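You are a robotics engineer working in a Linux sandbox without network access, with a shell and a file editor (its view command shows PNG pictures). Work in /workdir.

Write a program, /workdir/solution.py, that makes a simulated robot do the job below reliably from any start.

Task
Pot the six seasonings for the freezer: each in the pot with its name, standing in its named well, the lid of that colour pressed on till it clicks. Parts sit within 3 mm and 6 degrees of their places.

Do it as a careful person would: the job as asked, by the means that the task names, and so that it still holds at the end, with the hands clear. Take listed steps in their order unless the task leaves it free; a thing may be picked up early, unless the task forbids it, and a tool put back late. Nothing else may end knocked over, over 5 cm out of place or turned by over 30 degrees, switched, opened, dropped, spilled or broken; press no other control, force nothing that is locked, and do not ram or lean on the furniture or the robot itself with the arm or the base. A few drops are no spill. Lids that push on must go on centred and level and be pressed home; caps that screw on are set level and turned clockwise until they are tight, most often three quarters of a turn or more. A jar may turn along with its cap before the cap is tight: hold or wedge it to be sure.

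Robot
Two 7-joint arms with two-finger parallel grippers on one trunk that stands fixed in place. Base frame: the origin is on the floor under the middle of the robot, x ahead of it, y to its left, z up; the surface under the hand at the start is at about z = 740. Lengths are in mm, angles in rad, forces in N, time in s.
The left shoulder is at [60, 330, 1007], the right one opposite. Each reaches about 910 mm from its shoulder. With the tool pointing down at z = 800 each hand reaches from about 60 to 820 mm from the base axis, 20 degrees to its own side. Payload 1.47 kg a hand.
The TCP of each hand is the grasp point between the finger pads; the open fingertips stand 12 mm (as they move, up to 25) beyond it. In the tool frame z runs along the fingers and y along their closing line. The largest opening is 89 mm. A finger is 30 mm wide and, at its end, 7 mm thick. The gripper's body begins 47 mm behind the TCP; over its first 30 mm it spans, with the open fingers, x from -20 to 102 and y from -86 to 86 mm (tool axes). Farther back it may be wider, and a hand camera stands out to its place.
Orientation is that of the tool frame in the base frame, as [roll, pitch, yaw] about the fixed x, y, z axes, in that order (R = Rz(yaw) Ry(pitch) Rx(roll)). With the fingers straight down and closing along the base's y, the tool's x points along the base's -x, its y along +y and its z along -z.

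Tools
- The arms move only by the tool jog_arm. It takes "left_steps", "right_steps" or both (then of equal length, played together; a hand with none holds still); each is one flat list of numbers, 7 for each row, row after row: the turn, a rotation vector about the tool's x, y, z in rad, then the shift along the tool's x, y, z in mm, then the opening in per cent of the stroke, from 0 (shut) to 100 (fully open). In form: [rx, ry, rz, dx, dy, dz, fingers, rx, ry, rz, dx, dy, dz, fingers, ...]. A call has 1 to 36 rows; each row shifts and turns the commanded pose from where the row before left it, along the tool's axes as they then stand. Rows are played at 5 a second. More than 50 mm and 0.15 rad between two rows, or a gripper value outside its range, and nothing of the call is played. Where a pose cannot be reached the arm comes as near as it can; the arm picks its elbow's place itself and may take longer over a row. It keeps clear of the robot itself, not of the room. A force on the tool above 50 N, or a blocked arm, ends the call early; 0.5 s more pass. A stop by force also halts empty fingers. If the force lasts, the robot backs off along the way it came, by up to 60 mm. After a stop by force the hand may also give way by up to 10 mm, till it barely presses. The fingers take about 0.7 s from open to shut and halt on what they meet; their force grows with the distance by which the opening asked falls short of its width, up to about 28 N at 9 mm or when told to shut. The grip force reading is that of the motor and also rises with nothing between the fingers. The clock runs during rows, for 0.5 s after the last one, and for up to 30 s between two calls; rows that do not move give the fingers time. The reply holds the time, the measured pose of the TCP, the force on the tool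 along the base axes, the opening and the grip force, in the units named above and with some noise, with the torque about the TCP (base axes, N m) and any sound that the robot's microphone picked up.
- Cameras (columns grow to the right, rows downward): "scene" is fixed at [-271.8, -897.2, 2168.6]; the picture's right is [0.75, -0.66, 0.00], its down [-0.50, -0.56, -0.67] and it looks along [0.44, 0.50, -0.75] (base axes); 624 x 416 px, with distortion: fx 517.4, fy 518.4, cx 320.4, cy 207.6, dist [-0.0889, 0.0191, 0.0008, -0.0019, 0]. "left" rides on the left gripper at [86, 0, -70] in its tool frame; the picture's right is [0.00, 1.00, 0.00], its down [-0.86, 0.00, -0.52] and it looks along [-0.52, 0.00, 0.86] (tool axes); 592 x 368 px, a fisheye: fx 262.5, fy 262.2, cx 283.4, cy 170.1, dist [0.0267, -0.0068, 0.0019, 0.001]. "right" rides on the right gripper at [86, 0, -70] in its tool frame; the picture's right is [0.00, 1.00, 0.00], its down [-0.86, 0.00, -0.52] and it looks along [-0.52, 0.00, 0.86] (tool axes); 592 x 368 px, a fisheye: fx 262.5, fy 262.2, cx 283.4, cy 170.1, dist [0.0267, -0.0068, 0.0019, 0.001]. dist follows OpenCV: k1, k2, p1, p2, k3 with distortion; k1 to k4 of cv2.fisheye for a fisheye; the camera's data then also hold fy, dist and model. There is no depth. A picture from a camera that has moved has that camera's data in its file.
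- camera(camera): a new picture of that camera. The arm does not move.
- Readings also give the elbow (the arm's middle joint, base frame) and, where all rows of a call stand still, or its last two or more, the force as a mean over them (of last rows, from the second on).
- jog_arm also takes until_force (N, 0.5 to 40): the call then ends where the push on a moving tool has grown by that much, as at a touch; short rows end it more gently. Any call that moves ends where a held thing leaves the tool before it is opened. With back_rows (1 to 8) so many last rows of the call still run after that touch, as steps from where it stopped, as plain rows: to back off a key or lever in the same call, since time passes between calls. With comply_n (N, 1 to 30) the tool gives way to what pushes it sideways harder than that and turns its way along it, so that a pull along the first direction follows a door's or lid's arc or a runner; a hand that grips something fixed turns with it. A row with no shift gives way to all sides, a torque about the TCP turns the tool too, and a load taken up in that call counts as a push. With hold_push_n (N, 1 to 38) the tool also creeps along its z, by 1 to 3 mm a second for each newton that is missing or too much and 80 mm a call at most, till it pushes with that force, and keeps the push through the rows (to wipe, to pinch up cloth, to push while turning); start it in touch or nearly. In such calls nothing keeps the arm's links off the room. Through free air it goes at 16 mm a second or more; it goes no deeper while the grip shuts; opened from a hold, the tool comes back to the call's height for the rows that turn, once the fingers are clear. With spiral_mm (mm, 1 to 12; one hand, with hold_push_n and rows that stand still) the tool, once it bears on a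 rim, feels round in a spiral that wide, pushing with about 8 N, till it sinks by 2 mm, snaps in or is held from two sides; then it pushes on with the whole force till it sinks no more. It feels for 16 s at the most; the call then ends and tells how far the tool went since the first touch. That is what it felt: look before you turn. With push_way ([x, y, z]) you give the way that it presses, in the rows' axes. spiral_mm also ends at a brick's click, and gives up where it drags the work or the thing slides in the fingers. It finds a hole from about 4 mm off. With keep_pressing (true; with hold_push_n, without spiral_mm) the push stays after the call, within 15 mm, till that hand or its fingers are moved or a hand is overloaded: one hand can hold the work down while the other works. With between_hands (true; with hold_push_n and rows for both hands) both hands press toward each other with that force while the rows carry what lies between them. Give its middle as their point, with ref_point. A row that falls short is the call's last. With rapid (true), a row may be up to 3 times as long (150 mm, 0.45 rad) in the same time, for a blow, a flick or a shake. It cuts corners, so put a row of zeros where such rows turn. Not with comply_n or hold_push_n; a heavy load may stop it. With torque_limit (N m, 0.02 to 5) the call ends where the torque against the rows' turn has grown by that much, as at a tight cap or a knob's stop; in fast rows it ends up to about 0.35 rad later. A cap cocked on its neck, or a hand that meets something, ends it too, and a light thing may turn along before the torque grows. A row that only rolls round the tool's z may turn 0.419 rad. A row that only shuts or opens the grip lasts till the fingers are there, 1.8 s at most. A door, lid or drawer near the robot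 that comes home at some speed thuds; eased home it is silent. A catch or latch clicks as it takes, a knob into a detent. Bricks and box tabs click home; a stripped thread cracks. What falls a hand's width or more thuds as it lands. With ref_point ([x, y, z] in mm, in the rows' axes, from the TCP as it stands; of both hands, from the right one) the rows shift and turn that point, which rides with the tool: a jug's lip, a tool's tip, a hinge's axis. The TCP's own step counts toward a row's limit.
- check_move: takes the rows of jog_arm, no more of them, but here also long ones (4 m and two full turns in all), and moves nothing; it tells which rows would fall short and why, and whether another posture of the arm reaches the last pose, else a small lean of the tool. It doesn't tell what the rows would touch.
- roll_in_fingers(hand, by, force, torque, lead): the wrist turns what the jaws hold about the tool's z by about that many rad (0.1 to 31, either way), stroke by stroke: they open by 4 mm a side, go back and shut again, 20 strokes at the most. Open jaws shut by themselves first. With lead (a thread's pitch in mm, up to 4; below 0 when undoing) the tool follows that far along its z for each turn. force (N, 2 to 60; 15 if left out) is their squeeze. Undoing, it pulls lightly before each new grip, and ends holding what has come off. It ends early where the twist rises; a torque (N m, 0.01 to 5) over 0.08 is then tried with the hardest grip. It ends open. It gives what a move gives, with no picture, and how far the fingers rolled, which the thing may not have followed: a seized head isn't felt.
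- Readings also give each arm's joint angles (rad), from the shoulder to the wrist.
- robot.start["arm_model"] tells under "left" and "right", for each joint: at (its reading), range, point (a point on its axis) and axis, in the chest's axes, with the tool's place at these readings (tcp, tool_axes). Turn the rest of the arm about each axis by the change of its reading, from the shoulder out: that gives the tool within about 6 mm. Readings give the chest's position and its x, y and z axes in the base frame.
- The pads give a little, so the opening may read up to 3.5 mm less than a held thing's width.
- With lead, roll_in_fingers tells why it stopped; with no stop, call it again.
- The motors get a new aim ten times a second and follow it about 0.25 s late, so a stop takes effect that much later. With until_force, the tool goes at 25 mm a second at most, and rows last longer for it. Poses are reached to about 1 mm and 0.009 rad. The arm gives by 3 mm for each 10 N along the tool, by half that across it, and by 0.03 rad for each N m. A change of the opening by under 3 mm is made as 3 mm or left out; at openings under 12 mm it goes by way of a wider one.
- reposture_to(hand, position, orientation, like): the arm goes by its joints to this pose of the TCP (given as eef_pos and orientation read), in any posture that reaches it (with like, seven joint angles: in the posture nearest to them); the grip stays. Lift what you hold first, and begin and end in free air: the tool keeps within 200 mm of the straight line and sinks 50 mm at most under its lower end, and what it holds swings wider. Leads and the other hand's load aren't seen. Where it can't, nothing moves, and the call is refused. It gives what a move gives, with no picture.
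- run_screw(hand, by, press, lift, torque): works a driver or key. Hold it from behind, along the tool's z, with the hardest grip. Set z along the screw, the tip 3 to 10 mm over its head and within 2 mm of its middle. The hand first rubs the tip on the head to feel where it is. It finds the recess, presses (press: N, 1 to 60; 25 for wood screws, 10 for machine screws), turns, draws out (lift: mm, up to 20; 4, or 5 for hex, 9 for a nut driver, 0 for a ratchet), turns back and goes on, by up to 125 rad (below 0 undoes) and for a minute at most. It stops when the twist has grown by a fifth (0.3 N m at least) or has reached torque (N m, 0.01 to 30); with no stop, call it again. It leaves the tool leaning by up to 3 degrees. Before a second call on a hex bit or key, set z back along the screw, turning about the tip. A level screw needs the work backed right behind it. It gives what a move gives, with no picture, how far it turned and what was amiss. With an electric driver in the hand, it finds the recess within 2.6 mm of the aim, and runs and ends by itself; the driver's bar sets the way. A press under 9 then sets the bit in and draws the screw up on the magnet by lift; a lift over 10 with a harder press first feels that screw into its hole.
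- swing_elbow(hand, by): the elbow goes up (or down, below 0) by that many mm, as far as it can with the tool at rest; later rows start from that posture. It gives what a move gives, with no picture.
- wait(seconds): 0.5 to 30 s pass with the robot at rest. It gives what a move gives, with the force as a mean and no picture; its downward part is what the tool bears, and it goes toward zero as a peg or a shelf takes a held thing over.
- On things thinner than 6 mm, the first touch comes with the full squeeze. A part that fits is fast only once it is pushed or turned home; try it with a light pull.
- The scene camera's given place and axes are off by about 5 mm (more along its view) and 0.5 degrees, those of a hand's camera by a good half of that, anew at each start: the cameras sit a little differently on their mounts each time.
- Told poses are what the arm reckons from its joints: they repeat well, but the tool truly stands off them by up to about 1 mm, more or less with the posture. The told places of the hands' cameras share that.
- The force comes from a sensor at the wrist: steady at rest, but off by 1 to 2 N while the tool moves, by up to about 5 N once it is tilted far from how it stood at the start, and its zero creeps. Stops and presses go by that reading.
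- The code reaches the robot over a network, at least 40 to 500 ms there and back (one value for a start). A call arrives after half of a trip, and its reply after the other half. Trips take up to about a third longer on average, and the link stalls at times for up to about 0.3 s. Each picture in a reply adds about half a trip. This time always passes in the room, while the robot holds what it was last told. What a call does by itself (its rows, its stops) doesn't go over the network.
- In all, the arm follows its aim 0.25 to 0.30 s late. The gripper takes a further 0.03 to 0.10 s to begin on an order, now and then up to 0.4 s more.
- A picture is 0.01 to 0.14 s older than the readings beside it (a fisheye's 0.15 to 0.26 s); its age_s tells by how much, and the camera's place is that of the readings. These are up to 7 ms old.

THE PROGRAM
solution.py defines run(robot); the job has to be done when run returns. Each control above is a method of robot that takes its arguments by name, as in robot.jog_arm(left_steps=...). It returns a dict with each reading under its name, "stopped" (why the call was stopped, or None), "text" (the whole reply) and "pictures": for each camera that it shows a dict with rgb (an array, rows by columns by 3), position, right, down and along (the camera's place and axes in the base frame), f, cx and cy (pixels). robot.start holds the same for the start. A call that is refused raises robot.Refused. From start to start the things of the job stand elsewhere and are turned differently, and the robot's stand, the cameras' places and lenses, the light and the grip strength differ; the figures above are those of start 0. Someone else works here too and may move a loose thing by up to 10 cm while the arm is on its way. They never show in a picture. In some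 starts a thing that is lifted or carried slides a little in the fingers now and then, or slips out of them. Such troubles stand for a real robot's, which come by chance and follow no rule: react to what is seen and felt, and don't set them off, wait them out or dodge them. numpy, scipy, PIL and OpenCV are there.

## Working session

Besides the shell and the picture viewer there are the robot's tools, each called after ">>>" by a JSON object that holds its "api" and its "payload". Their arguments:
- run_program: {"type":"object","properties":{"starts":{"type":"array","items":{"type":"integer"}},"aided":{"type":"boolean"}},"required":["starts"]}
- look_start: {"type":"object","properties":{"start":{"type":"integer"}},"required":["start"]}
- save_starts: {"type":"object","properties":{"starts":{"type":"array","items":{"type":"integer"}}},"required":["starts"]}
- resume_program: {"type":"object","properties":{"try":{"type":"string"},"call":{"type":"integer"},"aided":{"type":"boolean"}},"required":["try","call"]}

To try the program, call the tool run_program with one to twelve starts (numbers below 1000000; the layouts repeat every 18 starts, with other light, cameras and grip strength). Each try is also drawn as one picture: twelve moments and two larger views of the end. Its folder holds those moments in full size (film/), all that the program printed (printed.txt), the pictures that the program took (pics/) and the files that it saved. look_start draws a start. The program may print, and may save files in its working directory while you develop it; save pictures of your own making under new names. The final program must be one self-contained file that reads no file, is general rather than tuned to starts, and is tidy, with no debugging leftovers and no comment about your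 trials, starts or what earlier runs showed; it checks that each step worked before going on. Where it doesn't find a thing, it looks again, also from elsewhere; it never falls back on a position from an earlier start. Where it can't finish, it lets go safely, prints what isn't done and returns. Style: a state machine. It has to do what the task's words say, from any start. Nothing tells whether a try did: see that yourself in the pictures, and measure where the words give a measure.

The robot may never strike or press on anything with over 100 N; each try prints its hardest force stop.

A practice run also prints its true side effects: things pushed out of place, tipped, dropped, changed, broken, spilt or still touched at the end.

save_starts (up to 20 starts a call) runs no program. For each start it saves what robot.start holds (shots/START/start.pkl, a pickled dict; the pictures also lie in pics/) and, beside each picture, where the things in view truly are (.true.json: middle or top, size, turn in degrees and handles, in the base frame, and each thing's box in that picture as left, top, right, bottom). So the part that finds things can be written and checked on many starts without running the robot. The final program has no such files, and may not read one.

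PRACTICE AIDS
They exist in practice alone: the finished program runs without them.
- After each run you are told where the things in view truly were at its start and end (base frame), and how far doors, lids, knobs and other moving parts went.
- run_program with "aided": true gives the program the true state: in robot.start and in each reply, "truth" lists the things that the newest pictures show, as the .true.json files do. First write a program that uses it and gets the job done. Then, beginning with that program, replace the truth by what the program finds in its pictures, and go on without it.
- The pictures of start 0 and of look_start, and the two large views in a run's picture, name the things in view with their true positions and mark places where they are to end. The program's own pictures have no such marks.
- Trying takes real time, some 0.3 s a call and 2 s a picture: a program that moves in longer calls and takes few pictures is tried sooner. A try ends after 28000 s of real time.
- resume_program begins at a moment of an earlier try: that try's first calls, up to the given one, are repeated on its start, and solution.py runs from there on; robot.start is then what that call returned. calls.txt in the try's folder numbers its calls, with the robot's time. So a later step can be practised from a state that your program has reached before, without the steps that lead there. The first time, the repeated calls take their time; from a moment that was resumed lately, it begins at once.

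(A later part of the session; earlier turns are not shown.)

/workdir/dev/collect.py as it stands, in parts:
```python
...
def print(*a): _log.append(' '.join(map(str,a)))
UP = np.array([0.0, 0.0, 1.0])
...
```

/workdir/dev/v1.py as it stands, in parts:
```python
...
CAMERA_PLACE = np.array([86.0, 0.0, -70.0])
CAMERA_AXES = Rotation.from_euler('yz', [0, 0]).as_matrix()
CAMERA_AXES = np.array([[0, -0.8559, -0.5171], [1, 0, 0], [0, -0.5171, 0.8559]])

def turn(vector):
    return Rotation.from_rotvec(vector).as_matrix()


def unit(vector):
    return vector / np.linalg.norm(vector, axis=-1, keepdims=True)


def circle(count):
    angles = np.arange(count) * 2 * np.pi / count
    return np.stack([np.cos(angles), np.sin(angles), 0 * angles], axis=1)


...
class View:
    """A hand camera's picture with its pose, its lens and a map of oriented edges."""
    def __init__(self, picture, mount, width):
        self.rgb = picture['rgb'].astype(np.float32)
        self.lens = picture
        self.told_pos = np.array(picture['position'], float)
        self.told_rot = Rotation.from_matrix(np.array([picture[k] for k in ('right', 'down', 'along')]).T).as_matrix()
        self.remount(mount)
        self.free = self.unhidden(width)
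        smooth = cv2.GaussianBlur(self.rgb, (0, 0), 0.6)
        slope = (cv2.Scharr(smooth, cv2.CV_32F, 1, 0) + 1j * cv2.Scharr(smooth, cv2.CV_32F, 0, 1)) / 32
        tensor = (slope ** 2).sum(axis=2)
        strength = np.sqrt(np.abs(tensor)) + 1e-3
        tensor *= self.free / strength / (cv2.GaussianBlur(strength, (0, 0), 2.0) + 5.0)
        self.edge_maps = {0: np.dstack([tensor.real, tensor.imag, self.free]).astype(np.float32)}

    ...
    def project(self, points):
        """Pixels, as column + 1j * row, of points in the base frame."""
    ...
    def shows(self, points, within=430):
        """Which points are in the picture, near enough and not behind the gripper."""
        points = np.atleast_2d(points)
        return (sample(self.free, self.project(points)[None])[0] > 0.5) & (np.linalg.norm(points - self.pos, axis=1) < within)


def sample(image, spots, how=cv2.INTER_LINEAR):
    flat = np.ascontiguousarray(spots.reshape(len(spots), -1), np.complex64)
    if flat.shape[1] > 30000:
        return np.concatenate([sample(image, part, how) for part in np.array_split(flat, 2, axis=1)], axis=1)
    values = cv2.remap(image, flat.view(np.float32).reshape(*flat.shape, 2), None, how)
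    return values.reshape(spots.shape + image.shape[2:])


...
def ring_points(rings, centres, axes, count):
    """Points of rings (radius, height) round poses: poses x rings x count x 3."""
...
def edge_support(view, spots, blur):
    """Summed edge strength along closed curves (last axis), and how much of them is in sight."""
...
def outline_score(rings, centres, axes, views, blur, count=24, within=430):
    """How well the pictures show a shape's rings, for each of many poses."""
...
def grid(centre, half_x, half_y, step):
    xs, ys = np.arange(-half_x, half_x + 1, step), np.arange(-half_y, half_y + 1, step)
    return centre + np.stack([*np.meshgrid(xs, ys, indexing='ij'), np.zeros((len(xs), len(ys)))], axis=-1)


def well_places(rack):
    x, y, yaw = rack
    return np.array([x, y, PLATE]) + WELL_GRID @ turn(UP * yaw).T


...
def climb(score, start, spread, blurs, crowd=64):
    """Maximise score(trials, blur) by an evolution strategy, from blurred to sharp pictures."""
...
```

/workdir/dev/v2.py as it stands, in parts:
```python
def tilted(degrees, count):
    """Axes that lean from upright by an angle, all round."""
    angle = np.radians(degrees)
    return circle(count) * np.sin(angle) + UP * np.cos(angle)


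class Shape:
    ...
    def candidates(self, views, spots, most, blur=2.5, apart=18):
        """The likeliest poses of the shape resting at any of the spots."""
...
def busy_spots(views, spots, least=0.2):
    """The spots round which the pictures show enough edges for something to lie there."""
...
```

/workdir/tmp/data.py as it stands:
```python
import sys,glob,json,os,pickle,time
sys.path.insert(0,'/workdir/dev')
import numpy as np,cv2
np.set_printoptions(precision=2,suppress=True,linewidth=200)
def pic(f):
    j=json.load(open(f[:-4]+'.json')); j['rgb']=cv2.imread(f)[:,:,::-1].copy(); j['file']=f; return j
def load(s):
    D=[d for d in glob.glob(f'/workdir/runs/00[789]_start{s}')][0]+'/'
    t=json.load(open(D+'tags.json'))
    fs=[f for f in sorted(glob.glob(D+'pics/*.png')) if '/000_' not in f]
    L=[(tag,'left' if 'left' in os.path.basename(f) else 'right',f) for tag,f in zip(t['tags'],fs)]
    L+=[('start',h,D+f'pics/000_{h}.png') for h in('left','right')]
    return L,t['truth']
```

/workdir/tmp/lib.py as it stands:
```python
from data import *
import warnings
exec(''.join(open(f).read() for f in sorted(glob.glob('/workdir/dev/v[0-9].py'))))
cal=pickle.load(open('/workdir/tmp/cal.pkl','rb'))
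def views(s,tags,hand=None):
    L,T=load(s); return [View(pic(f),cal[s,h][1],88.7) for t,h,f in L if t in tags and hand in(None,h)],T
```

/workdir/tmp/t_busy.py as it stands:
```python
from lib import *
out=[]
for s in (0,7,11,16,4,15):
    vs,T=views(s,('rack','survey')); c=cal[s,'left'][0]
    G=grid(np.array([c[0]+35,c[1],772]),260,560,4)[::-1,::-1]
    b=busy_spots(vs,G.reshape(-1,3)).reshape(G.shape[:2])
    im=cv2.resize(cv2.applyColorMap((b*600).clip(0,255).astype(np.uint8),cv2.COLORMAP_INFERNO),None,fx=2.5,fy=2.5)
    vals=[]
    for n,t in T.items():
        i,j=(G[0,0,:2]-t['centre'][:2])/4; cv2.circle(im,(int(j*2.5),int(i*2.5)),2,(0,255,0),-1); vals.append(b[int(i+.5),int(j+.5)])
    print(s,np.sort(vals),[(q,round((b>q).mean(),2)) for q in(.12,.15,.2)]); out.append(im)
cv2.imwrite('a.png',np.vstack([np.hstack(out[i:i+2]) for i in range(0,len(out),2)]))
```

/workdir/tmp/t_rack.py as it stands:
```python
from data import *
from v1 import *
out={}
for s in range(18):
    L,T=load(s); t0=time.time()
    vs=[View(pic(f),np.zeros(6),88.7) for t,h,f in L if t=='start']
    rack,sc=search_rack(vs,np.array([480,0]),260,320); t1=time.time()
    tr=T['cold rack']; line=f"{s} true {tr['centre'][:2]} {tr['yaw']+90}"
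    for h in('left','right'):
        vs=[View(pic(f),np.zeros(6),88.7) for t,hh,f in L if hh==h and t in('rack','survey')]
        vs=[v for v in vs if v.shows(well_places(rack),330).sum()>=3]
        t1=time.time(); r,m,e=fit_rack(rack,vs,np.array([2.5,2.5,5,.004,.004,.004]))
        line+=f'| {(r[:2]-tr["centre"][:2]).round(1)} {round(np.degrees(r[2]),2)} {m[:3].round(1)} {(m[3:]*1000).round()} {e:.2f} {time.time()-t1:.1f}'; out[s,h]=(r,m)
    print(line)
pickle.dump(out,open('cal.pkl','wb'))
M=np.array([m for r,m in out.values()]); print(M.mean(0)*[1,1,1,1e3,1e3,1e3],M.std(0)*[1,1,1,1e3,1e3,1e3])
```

View /workdir/tmp/a.png

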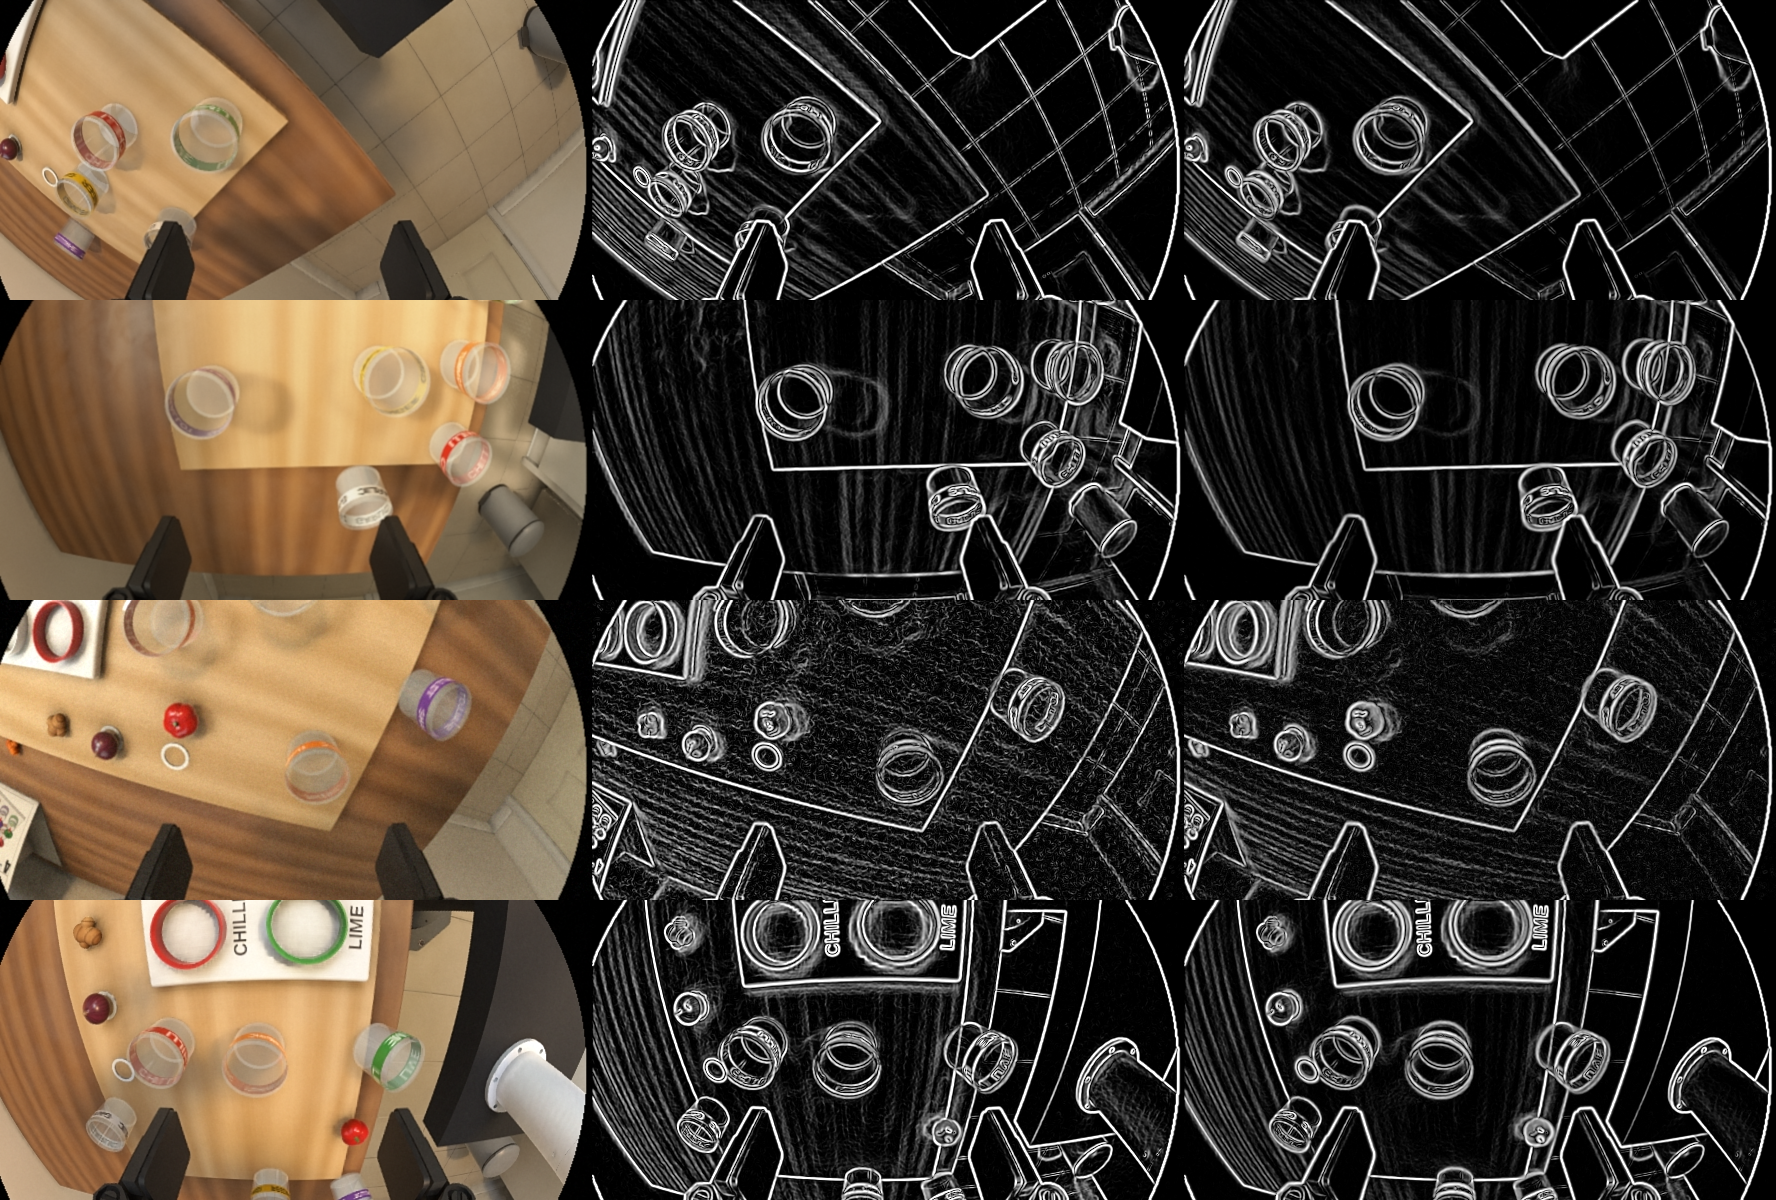

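```bash
cd /workdir; python - <<'E'
s=open('dev/v1.py').read()
a=s.index("        smooth = cv2.GaussianBlur(self.rgb"); b=s.index("        self.edge_maps = {0")
s=s[:a]+'''        smooth = cv2.GaussianBlur(self.rgb @ CONTRASTS.T, (0, 0), 0.6)
        slope = (cv2.Scharr(smooth, cv2.CV_32F, 1, 0) + 1j * cv2.Scharr(smooth, cv2.CV_32F, 0, 1)) / 32
        tensor = (slope ** 2).sum(axis=2)
        power = np.abs(tensor) + 1e-6
        strength = power ** 1.5 / (power + 25)
        tensor *= self.free * strength / power / (cv2.GaussianBlur(strength, (0, 0), 2.0) + 5)
'''+s[b:]
s=s.replace("CAMERA_AXES = Rotation.from_euler('yz', [0, 0]).as_matrix()\n","CONTRASTS = np.array([[0.35, 0.35, 0.35], [1.4, 0, -1.4], [0.8, -1.6, 0.8]], np.float32)\n")
open('dev/v1.py','w').write(s)
E
cd tmp; python t_rack.py | tail -1; python t_busy.py
cat > t_pot.py <<'E'
from lib import *
res={}
for s in map(int,sys.argv[1:]):
    vs,T=views(s,('rack','survey')); c=cal[s,'left'][0]; t0=time.time()
    G=grid(np.array([c[0]+35,c[1],772]),240,520,6).reshape(-1,3)
    G=G[(np.abs(G[:,:2]-c[:2])>[95,135]).any(1)]
    G=G[busy_spots(vs,G)>0.15]
    for shape,kind in((POT,'pot'),(LID,'lid')):
        t0=time.time(); C=shape.candidates(vs,G,24); t1=time.time()
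        F=[(*shape.fit(vs,p,a),sc,i) for i,(p,a,sc) in enumerate(C)]; F.sort(key=lambda f:-f[2]); keep=[]
        for f in F:
            if all(np.linalg.norm(f[0]-k[0])>35 for k in keep): keep.append(f)
        line=f'{s} {kind} n={len(G)} {t1-t0:.1f}+{time.time()-t1:.1f}s '
        for p,a,f,sc,i in keep[:9]:
            n=min(T,key=lambda n:np.linalg.norm(p[:2]-T[n]['centre'][:2])); d=np.linalg.norm(p-T[n]['centre']+(a*7 if kind=='lid' else 0))
            line+=f"| {f:.2f} #{i} "+(f"{n[:4]}{n[-3]} {d:.1f} {np.degrees(np.arccos(a[2]))-T[n]['tilt']:.0f}" if d<30 else '?')
        print(line,flush=True); res[s,kind]=keep
pickle.dump(res,open(f'pots{sys.argv[1]}.pkl','wb'))
E
python t_pot.py 0 7 11
```

```text
[ 0.81 -0.08  0.26 -2.61 -0.44 -0.89] [1.91 1.84 4.   1.98 2.8  3.53]
0 [0.33 0.36 0.37 0.4  0.41 0.41 0.42 0.42 0.43 0.43 0.44 0.44 0.44 0.45 0.46 0.48] [(0.12, np.float64(0.78)), (0.15, np.float64(0.65)), (0.2, np.float64(0.48))]
7 [0.32 0.34 0.38 0.39 0.39 0.39 0.4  0.42 0.43 0.44 0.44 0.45 0.46 0.47 0.48 0.52] [(0.12, np.float64(0.76)), (0.15, np.float64(0.64)), (0.2, np.float64(0.48))]
11 [0.38 0.39 0.43 0.43 0.44 0.45 0.45 0.47 0.48 0.48 0.49 0.49 0.51 0.55 0.55 0.61] [(0.12, np.float64(0.88)), (0.15, np.float64(0.81)), (0.2, np.float64(0.65))]
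16 [0.36 0.37 0.38 0.38 0.4  0.41 0.42 0.43 0.44 0.44 0.45 0.46 0.46 0.47 0.48 0.51] [(0.12, np.float64(0.77)), (0.15, np.float64(0.66)), (0.2, np.float64(0.5))]
4 [0.32 0.38 0.39 0.4  0.4  0.41 0.42 0.45 0.46 0.47 0.47 0.47 0.47 0.49 0.5  0.5 ] [(0.12, np.float64(0.82)), (0.15, np.float64(0.7)), (0.2, np.float64(0.51))]
15 [0.33 0.36 0.37 0.4  0.41 0.41 0.43 0.44 0.44 0.44 0.45 0.46 0.46 0.46 0.51 0.52] [(0.12, np.float64(0.81)), (0.15, np.float64(0.67)), (0.2, np.float64(0.5))]
0 pot n=8428 7.5+2.0s | 0.77 #0 shalp 1.3 1| 0.71 #1 limep 1.1 1| 0.69 #18 turmp 1.3 1| 0.65 #11 gingp 2.0 1| 0.63 #3 chilp 1.6 2| 0.48 #5 garlp 1.4 -0| 0.46 #14 ?| 0.45 #8 ?| 0.42 #22 red l 12.8 138
0 lid n=8428 2.8+1.1s | 0.82 #18 ?| 0.78 #0 red l 2.5 3| 0.78 #2 ?| 0.75 #1 ?| 0.74 #3 greel 6.0 1| 0.72 #5 yelll 2.0 -4| 0.64 #22 ?| 0.63 #7 ?| 0.63 #10 ?
7 pot n=8455 8.0+2.0s | 0.78 #0 chilp 1.4 0| 0.75 #1 shalp 1.6 1| 0.74 #3 turmp 1.7 1| 0.71 #7 gingp 1.4 1| 0.65 #4 garlp 1.1 1| 0.57 #5 ?| 0.39 #14 ?| 0.34 #19 ?| 0.33 #10 ?
7 lid n=8455 2.9+1.4s | 0.83 #0 ?| 0.82 #2 ?| 0.78 #1 red l 1.5 1| 0.76 #3 yelll 1.7 2| 0.71 #4 ?| 0.68 #7 greel 1.4 -4| 0.64 #10 ?| 0.57 #9 ?| 0.48 #23 ?
11 pot n=10590 9.2+2.0s | 0.74 #0 shalp 1.0 1| 0.68 #2 gingp 2.0 2| 0.68 #1 turmp 2.0 2| 0.68 #4 limep 1.2 0| 0.67 #3 chilp 2.0 1| 0.56 #5 garlp 1.7 -3| 0.48 #15 ?| 0.47 #6 ?| 0.46 #8 greel 4.6 35
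11 lid n=10590 3.5+1.6s | 0.82 #0 ?| 0.80 #1 red l 1.0 2| 0.76 #16 ?| 0.76 #4 greel 2.0 2| 0.72 #5 ?| 0.64 #20 ?| 0.63 #8 ?| 0.63 #21 ?| 0.62 #10 yelll 1.7 3
```

```bash
cd /workdir/tmp; cat > t_col.py <<'E'
from lib import *
import colorsys
def hsv(c): h,s,v=colorsys.rgb_to_hsv(*(np.array(c)/255)); return np.array([h*360,s*100,v*100])
def cols(v,P,within=430):
    ok=v.shows(P,within); return sample(v.rgb,v.project(P)[None])[0][ok]
res={}
for s in range(int(sys.argv[1]),18,2):
    vs,T=views(s,('rack','survey')); c=cal[s,'left'][0]; L,_=load(s)
    allv=vs+[View(pic(f),cal[s,h][1],88.7) for t,h,f in L if t not in('rack','survey','start')]
    R={}
    for n,t in T.items():
        if n.endswith('pot'):
            p=np.array(t['centre']); A=np.array([UP] if t['tilt']<3 else tilted(t['tilt'],24))
            a=A[outline_score(POT.rings,np.tile(p,(len(A),1)),A,allv,1.5).argmax()]
            R[n]=POT.fit([v for v in allv if np.linalg.norm(v.pos-p)<300],p,a)
    G=grid(np.array([c[0]+35,c[1]-320,772]),215,200,5).reshape(-1,3); G=G[busy_spots(vs,G)>0.25]
    F=[LID.fit(vs,p,a) for p,a,sc in LID.candidates(vs,G,24)]; F.sort(key=lambda f:-f[2]); keep=[]
    for f in F:
        if all(np.linalg.norm(f[0]-k[0])>40 for k in keep): keep.append(f)
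    R['lids']=keep[:9]; res[s]=R
    for p,a,f in keep[:8]:
        P=ring_points([(17,1),(24,1)],p[None],a[None],16).reshape(-1,3); C=np.concatenate([cols(v,P) for v in vs])
        print(s,p.round(),round(np.degrees(np.arccos(a[2]))),round(f,2),hsv(np.median(C,0)).round(),end=' | ')
    print()
pickle.dump(res,open(f'poses{sys.argv[1]}.pkl','wb'))
E
export OMP_NUM_THREADS=1 OPENBLAS_NUM_THREADS=1; (python t_col.py 0 > o0.txt & python t_col.py 1 > o1.txt; wait); cat o0.txt o1.txt | sed 's/\.\]/]/g; s/\. / /g; s/  */ /g; s/\[ /[/g'
```

```text
0 [527 -337 758] 3 0.78 [4 68 81] | 0 [708 -283 758] 2 0.78 [52 8 87] | 0 [563 -149 760] 0 0.75 [26 69 93] | 0 [639 -377 755] 1 0.74 [114 48 59] | 0 [382 -287 759] 29 0.72 [48 80 86] | 0 [432 -395 757] 25 0.63 [277 48 59] | 0 [801 -178 725] 34 0.61 [28 49 49] | 0 [776 -299 730] 37 0.61 [27 40 54] | 
2 [467 -417 760] 3 0.87 [109 52 70] | 2 [674 -380 760] 1 0.8 [25 78 91] | 2 [557 -457 760] 3 0.76 [5 69 86] | 2 [369 -434 757] 22 0.72 [282 44 60] | 2 [723 -287 734] 50 0.7 [32 56 58] | 2 [376 -249 757] 28 0.68 [48 78 87] | 2 [753 -182 733] 39 0.6 [27 58 51] | 2 [761 -250 732] 40 0.6 [27 61 51] | 
4 [682 -279 732] 44 0.88 [29 57 47] | 4 [370 -257 760] 1 0.87 [49 68 90] | 4 [699 -578 750] 46 0.85 [28 34 56] | 4 [476 -358 760] 0 0.81 [25 71 84] | 4 [476 -511 757] 21 0.8 [91 4 94] | 4 [384 -371 760] 1 0.79 [3 68 71] | 4 [580 -456 759] 0 0.76 [113 46 56] | 4 [681 -398 735] 44 0.73 [26 39 37] | 
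6 [500 -308 760] 2 0.87 [49 6 99] | 6 [676 -97 759] 3 0.87 [45 76 90] | 6 [388 -363 760] 1 0.8 [275 46 69] | 6 [530 -216 759] 1 0.78 [25 72 96] | 6 [643 -320 756] 2 0.71 [110 51 61] | 6 [357 -264 758] 28 0.68 [4 77 86] | 6 [740 -167 761] 36 0.43 [26 55 68] | 6 [732 -115 764] 36 0.42 [26 55 64] | 
8 [720 -300 759] 2 0.84 [46 79 85] | 8 [481 -176 760] 1 0.78 [4 69 95] | 8 [709 -142 761] 6 0.78 [110 53 58] | 8 [562 -203 760] 1 0.72 [27 72 99] | 8 [553 -440 754] 16 0.7 [32 8 96] | 8 [418 -399 757] 27 0.64 [277 47 64] | 8 [733 -76 768] 42 0.41 [28 56 72] | 8 [710 -229 762] 48 0.41 [55 50 53] | 
10 [491 -205 760] 1 0.73 [60 54 100] | 10 [589 -129 760] 1 0.73 [29 60 100] | 10 [670 -238 760] 4 0.72 [112 41 75] | 10 [825 -272 738] 43 0.7 [27 40 70] | 10 [473 -355 755] 14 0.67 [272 51 81] | 10 [594 -349 758] 21 0.62 [51 0 100] | 10 [831 -162 734] 35 0.61 [28 47 77] | 10 [839 -66 729] 35 0.59 [28 48 82] | 
12 [406 -272 760] 2 0.79 [4 76 74] | 12 [434 -152 760] 1 0.78 [47 76 87] | 12 [568 -246 760] 1 0.77 [110 54 52] | 12 [456 -371 761] 2 0.76 [275 49 50] | 12 [681 -68 763] 3 0.75 [28 69 90] | 12 [556 -357 760] 1 0.74 [42 9 81] | 12 [785 -439 756] 47 0.61 [32 40 31] | 12 [799 -134 753] 46 0.57 [34 25 48] | 
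14 [426 -305 760] 2 0.86 [3 66 89] | 14 [395 -197 760] 0 0.78 [52 56 96] | 14 [628 -304 760] 1 0.78 [277 44 64] | 14 [527 -408 756] 20 0.77 [31 6 93] | 14 [581 -213 760] 0 0.76 [24 64 95] | 14 [383 -424 751] 7 0.74 [114 49 66] | 14 [754 -81 731] 40 0.62 [25 47 60] | 14 [756 -150 737] 40 0.58 [26 42 64] | 
16 [330 -392 760] 2 0.85 [4 74 85] | 16 [470 -405 760] 1 0.82 [109 51 64] | 16 [340 -488 761] 2 0.82 [281 47 66] | 16 [450 -516 761] 0 0.81 [32 6 98] | 16 [562 -419 761] 1 0.78 [49 63 96] | 16 [657 -403 759] 25 0.68 [26 75 93] | 16 [730 -335 734] 37 0.6 [26 49 72] | 16 [728 -214 732] 39 0.48 [27 48 68] | 
1 [572 -307 760] 0 0.8 [46 75 78] | 1 [490 -534 750] 5 0.79 [2 73 71] | 1 [741 -459 737] 47 0.79 [26 50 30] | 1 [751 -548 756] 47 0.74 [26 36 32] | 1 [639 -420 758] 3 0.74 [22 70 75] | 1 [741 -413 737] 45 0.71 [26 50 30] | 1 [575 -520 756] 17 0.68 [39 4 82] | 1 [392 -482 758] 25 0.66 [273 48 51] | 
3 [413 -171 760] 1 0.83 [72 4 89] | 3 [323 -160 760] 1 0.82 [50 66 92] | 3 [513 -167 760] 0 0.76 [273 46 53] | 3 [398 -426 751] 7 0.71 [121 48 48] | 3 [615 -270 761] 1 0.66 [25 77 72] | 3 [667 -352 734] 43 0.64 [30 36 32] | 3 [685 -113 751] 39 0.63 [35 17 50] | 3 [527 -347 760] 2 0.61 [3 68 59] | 
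5 [693 -210 760] 1 0.92 [32 7 99] | 5 [477 -195 760] 1 0.88 [3 67 92] | 5 [581 -175 760] 1 0.86 [109 46 70] | 5 [762 -265 752] 47 0.86 [25 39 49] | 5 [410 -55 760] 1 0.81 [53 55 99] | 5 [487 -276 760] 2 0.81 [278 43 70] | 5 [576 -68 761] 1 0.8 [26 64 99] | 5 [738 -6 732] 41 0.7 [27 48 66] | 
7 [644 -354 760] 1 0.83 [277 47 60] | 7 [553 -280 761] 1 0.82 [43 7 87] | 7 [456 -336 761] 1 0.79 [4 76 77] | 7 [421 -220 760] 2 0.76 [52 70 89] | 7 [574 -190 761] 1 0.71 [28 69 86] | 7 [764 -341 732] 50 0.69 [32 35 57] | 7 [484 -455 754] 13 0.68 [112 59 54] | 7 [733 -249 767] 54 0.68 [31 43 56] | 
9 [509 -234 761] 2 0.87 [52 2 100] | 9 [678 -251 747] 45 0.83 [25 35 50] | 9 [331 -206 760] 0 0.83 [3 65 99] | 9 [586 -49 762] 5 0.8 [110 47 66] | 9 [333 -118 760] 1 0.76 [59 50 100] | 9 [359 -361 754] 14 0.75 [274 49 78] | 9 [432 -183 760] 1 0.73 [28 63 99] | 9 [651 -25 762] 39 0.69 [35 17 75] | 
11 [399 -337 761] 1 0.82 [277 42 73] | 11 [434 -222 760] 2 0.8 [6 66 99] | 11 [519 -334 761] 2 0.76 [109 51 77] | 11 [630 -308 760] 3 0.72 [41 0 100] | 11 [511 -184 761] 2 0.63 [34 51 100] | 11 [431 -134 760] 2 0.62 [59 39 100] | 11 [736 -58 764] 41 0.62 [38 23 64] | 11 [756 -291 741] 49 0.61 [29 39 73] | 
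13 [504 -434 750] 6 0.85 [46 3 93] | 13 [407 -185 760] 1 0.8 [49 63 98] | 13 [565 -184 760] 2 0.77 [24 75 93] | 13 [421 -278 760] 0 0.77 [4 68 82] | 13 [571 -281 759] 1 0.73 [110 50 58] | 13 [406 -417 757] 24 0.61 [273 51 63] | 13 [757 -123 733] 38 0.59 [25 57 55] | 13 [762 -172 733] 39 0.56 [25 57 56] | 
15 [335 -249 760] 1 0.85 [168 6 99] | 15 [464 -219 760] 1 0.84 [118 47 61] | 15 [662 -108 738] 53 0.84 [32 48 68] | 15 [637 -151 775] 55 0.82 [32 41 46] | 15 [670 -182 734] 49 0.82 [31 48 52] | 15 [495 -383 749] 2 0.78 [1 61 70] | 15 [560 -266 759] 1 0.77 [264 48 62] | 15 [373 -117 760] 0 0.77 [29 61 92] | 
17 [496 -225 759] 0 0.86 [2 64 86] | 17 [547 -356 756] 20 0.82 [180 3 100] | 17 [354 -373 750] 2 0.8 [261 48 88] | 17 [371 -170 760] 1 0.8 [56 55 99] | 17 [564 -124 759] 1 0.79 [25 66 95] | 17 [681 -134 765] 54 0.76 [31 45 56] | 17 [664 -242 758] 2 0.74 [122 48 62] | 17 [713 -231 731] 52 0.67 [31 42 55] | 
```

```bash
cd /workdir/tmp; cat > t_col2.py <<'E'
from lib import *
import collections
poses={**pickle.load(open('poses0.pkl','rb')),**pickle.load(open('poses1.pkl','rb'))}
def lab(c): return cv2.cvtColor(np.float32(c).reshape(1,-1,3)/255,cv2.COLOR_RGB2Lab)[0]
def cols(v,P,within=430):
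    ok=v.shows(P,within); return sample(v.rgb,v.project(P)[None])[0][ok]
S=collections.defaultdict(list)
for s in range(18):
    vs,T=views(s,('rack','survey')); c=cal[s,'left'][0]
    for n,t in T.items():
        p=np.array(t['centre'])
        if n.endswith('pot'):
            p,a,f=poses[s][n]; P=ring_points([(27.3,11),(27.5,14),(27.6,17.5)],p[None],a[None],36).reshape(-1,3); N=P-p; N=unit(N-np.outer(N@a,a))
            C=np.concatenate([cols(v,P[(N*unit(v.pos-P)).sum(1)>0.45]) if ((N*unit(v.pos-P)).sum(1)>0.45).any() else np.zeros((0,3)) for v in vs])
        elif n.endswith('lid') or n=='cold rack': continue
        else:
            C=np.concatenate([cols(v,np.concatenate([ring_points([(3,0),(7,0)],p[None],unit(v.pos-p)[None],10).reshape(-1,3)])) for v in vs])
        S[n].append(np.median(C,0))
    W=well_places(c)
    if s==2: W=W[::-1]
    for i,w in enumerate(W):
        P=w+circle(36)*27.5+UP*8; N=-circle(36); S['well%d'%i].append(np.median(np.concatenate([cols(v,P[(N*unit(v.pos-P)).sum(1)>0.35]) for v in vs if ((N*unit(v.pos-P)).sum(1)>0.35).any()]),0))
    P=grid(np.array([c[0]+35,c[1],752]),120,400,20).reshape(-1,3); P=P[np.abs(P[:,1]-c[1])>180]; S['board'].append(np.median(np.concatenate([cols(v,P) for v in vs]),0))
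    P=grid(np.array([c[0]+250,c[1]+200,740]),20,200,20).reshape(-1,3); S['table'].append(np.median(np.concatenate([cols(v,P) for v in vs]),0))
    P=grid(np.array([c[0],c[1],752]),0,44,88).reshape(-1,3); S['plate'].append(np.median(np.concatenate([cols(v,P) for v in vs]),0))
    got=set()
    for p,a,f in poses[s]['lids']:
        if p[0]>c[0]+35+175 or p[2]<745 or p[2]>764 or len(got)>=6: continue
        P=ring_points([(17,1),(24,1)],p[None],a[None],16).reshape(-1,3); m=np.median(np.concatenate([cols(v,P) for v in vs]),0)
        h,sa,_=cv2.cvtColor(np.float32(m).reshape(1,1,3),cv2.COLOR_RGB2HSV)[0,0]
        n='white' if sa<.15 else 'red' if h<12 else 'orange' if h<38 else 'yellow' if h<70 else 'green' if h<180 else 'purple'
        if n not in got: got.add(n); S['lid '+n].append(m)
pickle.dump(dict(S),open('cols.pkl','wb'))
im=np.full((900,900,3),255,np.uint8); 
for k,n in enumerate(sorted(S)):
    A=lab(np.array(S[n])); ch=np.hypot(A[:,1],A[:,2]); h=np.degrees(np.arctan2(A[:,2],A[:,1]))
    print('%-15s'%n,len(A),'L %3.0f %3.0f %3.0f  C %3.0f %3.0f %3.0f  h %4.0f %4.0f %4.0f'%(*np.percentile(A[:,0],[0,50,100]),*np.percentile(ch,[0,50,100]),*np.percentile(h,[0,50,100])),np.median(S[n],0).round())
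E
python t_col2.py
```

```text
board           18 L  60  71  88  C  27  31  36  h   70   76   86 [207. 167. 118.]
bonnet chilli   18 L  35  40  57  C  59  65  72  h   36   36   38 [175.  42.  32.]
chilli pot      18 L  37  44  58  C  37  42  51  h   36   40   44 [164.  79.  60.]
garlic head     18 L  53  82  98  C   2  12  19  h   61   81  137 [222. 203. 184.]
garlic pot      18 L  48  58  74  C   4  12  19  h   70   79   96 [153. 138. 120.]
ginger piece    18 L  37  50  59  C  29  37  45  h   61   67   70 [158. 109.  63.]
ginger pot      18 L  36  47  60  C  39  48  58  h   77   81   88 [142. 106.  24.]
lid green       18 L  46  58  73  C  42  50  61  h  136  137  142 [ 87. 155.  79.]
lid orange      16 L  52  69  83  C  46  56  65  h   54   60   75 [240. 147.  72.]
lid purple      18 L  34  44  57  C  40  47  62  h  -53  -46  -42 [133.  86. 162.]
lid red         17 L  36  51  62  C  48  65  74  h   28   33   35 [217.  75.  67.]
lid white       16 L  81  95 100  C   0   5   7  h -179   94  130 [241. 240. 232.]
lid yellow      18 L  69  83  97  C  48  65  70  h   87   94  106 [233. 208.  77.]
lime            18 L  42  51  64  C  45  54  63  h  121  123  126 [ 92. 133.  36.]
lime pot        18 L  39  50  74  C  25  34  47  h  117  123  134 [101. 126.  70.]
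plate           18 L  74  92  99  C   1   7  13  h   49   97  155 [231. 232. 220.]
shallot         18 L  22  29  37  C  19  25  29  h   16   23   29 [105.  54.  56.]
shallot pot     18 L  26  39  46  C  15  20  31  h  -40  -17   16 [115.  81.  97.]
table           18 L  32  48  61  C  18  26  31  h   58   63   73 [144. 105.  72.]
turmeric piece  18 L  39  51  65  C  55  66  70  h   50   54   58 [196.  92.  31.]
turmeric pot    18 L  43  55  69  C  41  49  58  h   53   59   62 [190. 113.  59.]
well0           18 L  23  30  35  C  34  39  44  h   32   34   36 [122.  46.  38.]
well1           18 L  48  58  66  C   4   7  12  h   72   91  112 [147. 141. 128.]
well2           18 L  37  50  62  C  35  44  53  h   79   83   86 [148. 115.  41.]
well3           18 L  28  34  37  C  24  30  33  h  129  133  137 [58. 89. 46.]
well4           18 L  21  29  38  C  19  23  25  h  -48  -42  -35 [81. 61. 93.]
well5           18 L  33  41  55  C  40  43  54  h   50   51   54 [148.  79.  41.]
```

```bash
cd /workdir/tmp; cat > t_card.py <<'E'
from lib import *
out=[]
for s in (7,15):
    L,T=load(s); vs,_=views(s,('start','survey','rack'),'right'); c=cal[s,'left'][0]
    if s==7: x0=[c[0]+35+300-450*0-(452-401)*1.5,c[1]+620-1.5*603,0]
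    else: x0=[c[0]+35+300-(461-401)*1.5,c[1]+620-1.5*(1440-828),0.06]
    def pts(t):
        t=np.atleast_2d(t); u=np.linspace(-.5,.5,30); w=np.linspace(0,1,30)
        a=np.concatenate([u,0*w+.5,-u,0*w-.5]); b=np.concatenate([0*u,w,0*u+1,1-w])
        P=np.stack([b*t[:,4:5]*np.sin(t[:,5:6]),a*t[:,3:4],b*t[:,4:5]*np.cos(t[:,5:6])],-1)
        return P@turn(t[:,2:3]*UP).transpose(0,2,1)+np.insert(t[:,:2],2,741,axis=1)[:,None]
    def score(t,blur):
        P=pts(t).astype(np.float32); r=[edge_support(v,v.project(P),blur) for v in vs]; return sum(a for a,b in r)/(sum(b for a,b in r)+.1)
    best=max((climb(score,[*x0,420,297,l],[4,4,.02,5,10,.05],[3]*6+[1.5]*6+[0]*12) for l in(.2,.3,.4,.5,.6,.7)),key=lambda r:r[1]); print(best)
    for v in (vs[-1],vs[7]):
        im=v.rgb[...,::-1].astype(np.uint8).copy()
        for z in v.project(pts(best[0]))[0]: cv2.circle(im,(int(z.real),int(z.imag)),1,(255,0,255),-1)
        out.append(im)
cv2.imwrite('a.png',np.vstack([np.hstack(out[:2]),np.hstack(out[2:])]))
E
python t_card.py
```

```text
(array([ 785.  , -294.14,   -0.03,  423.5 ,  278.5 ,    0.48]), 0.8718701004981995)
(array([ 694.12, -226.72,    0.06,  425.19,  213.96,    0.5 ]), 1.1908538341522217)
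```

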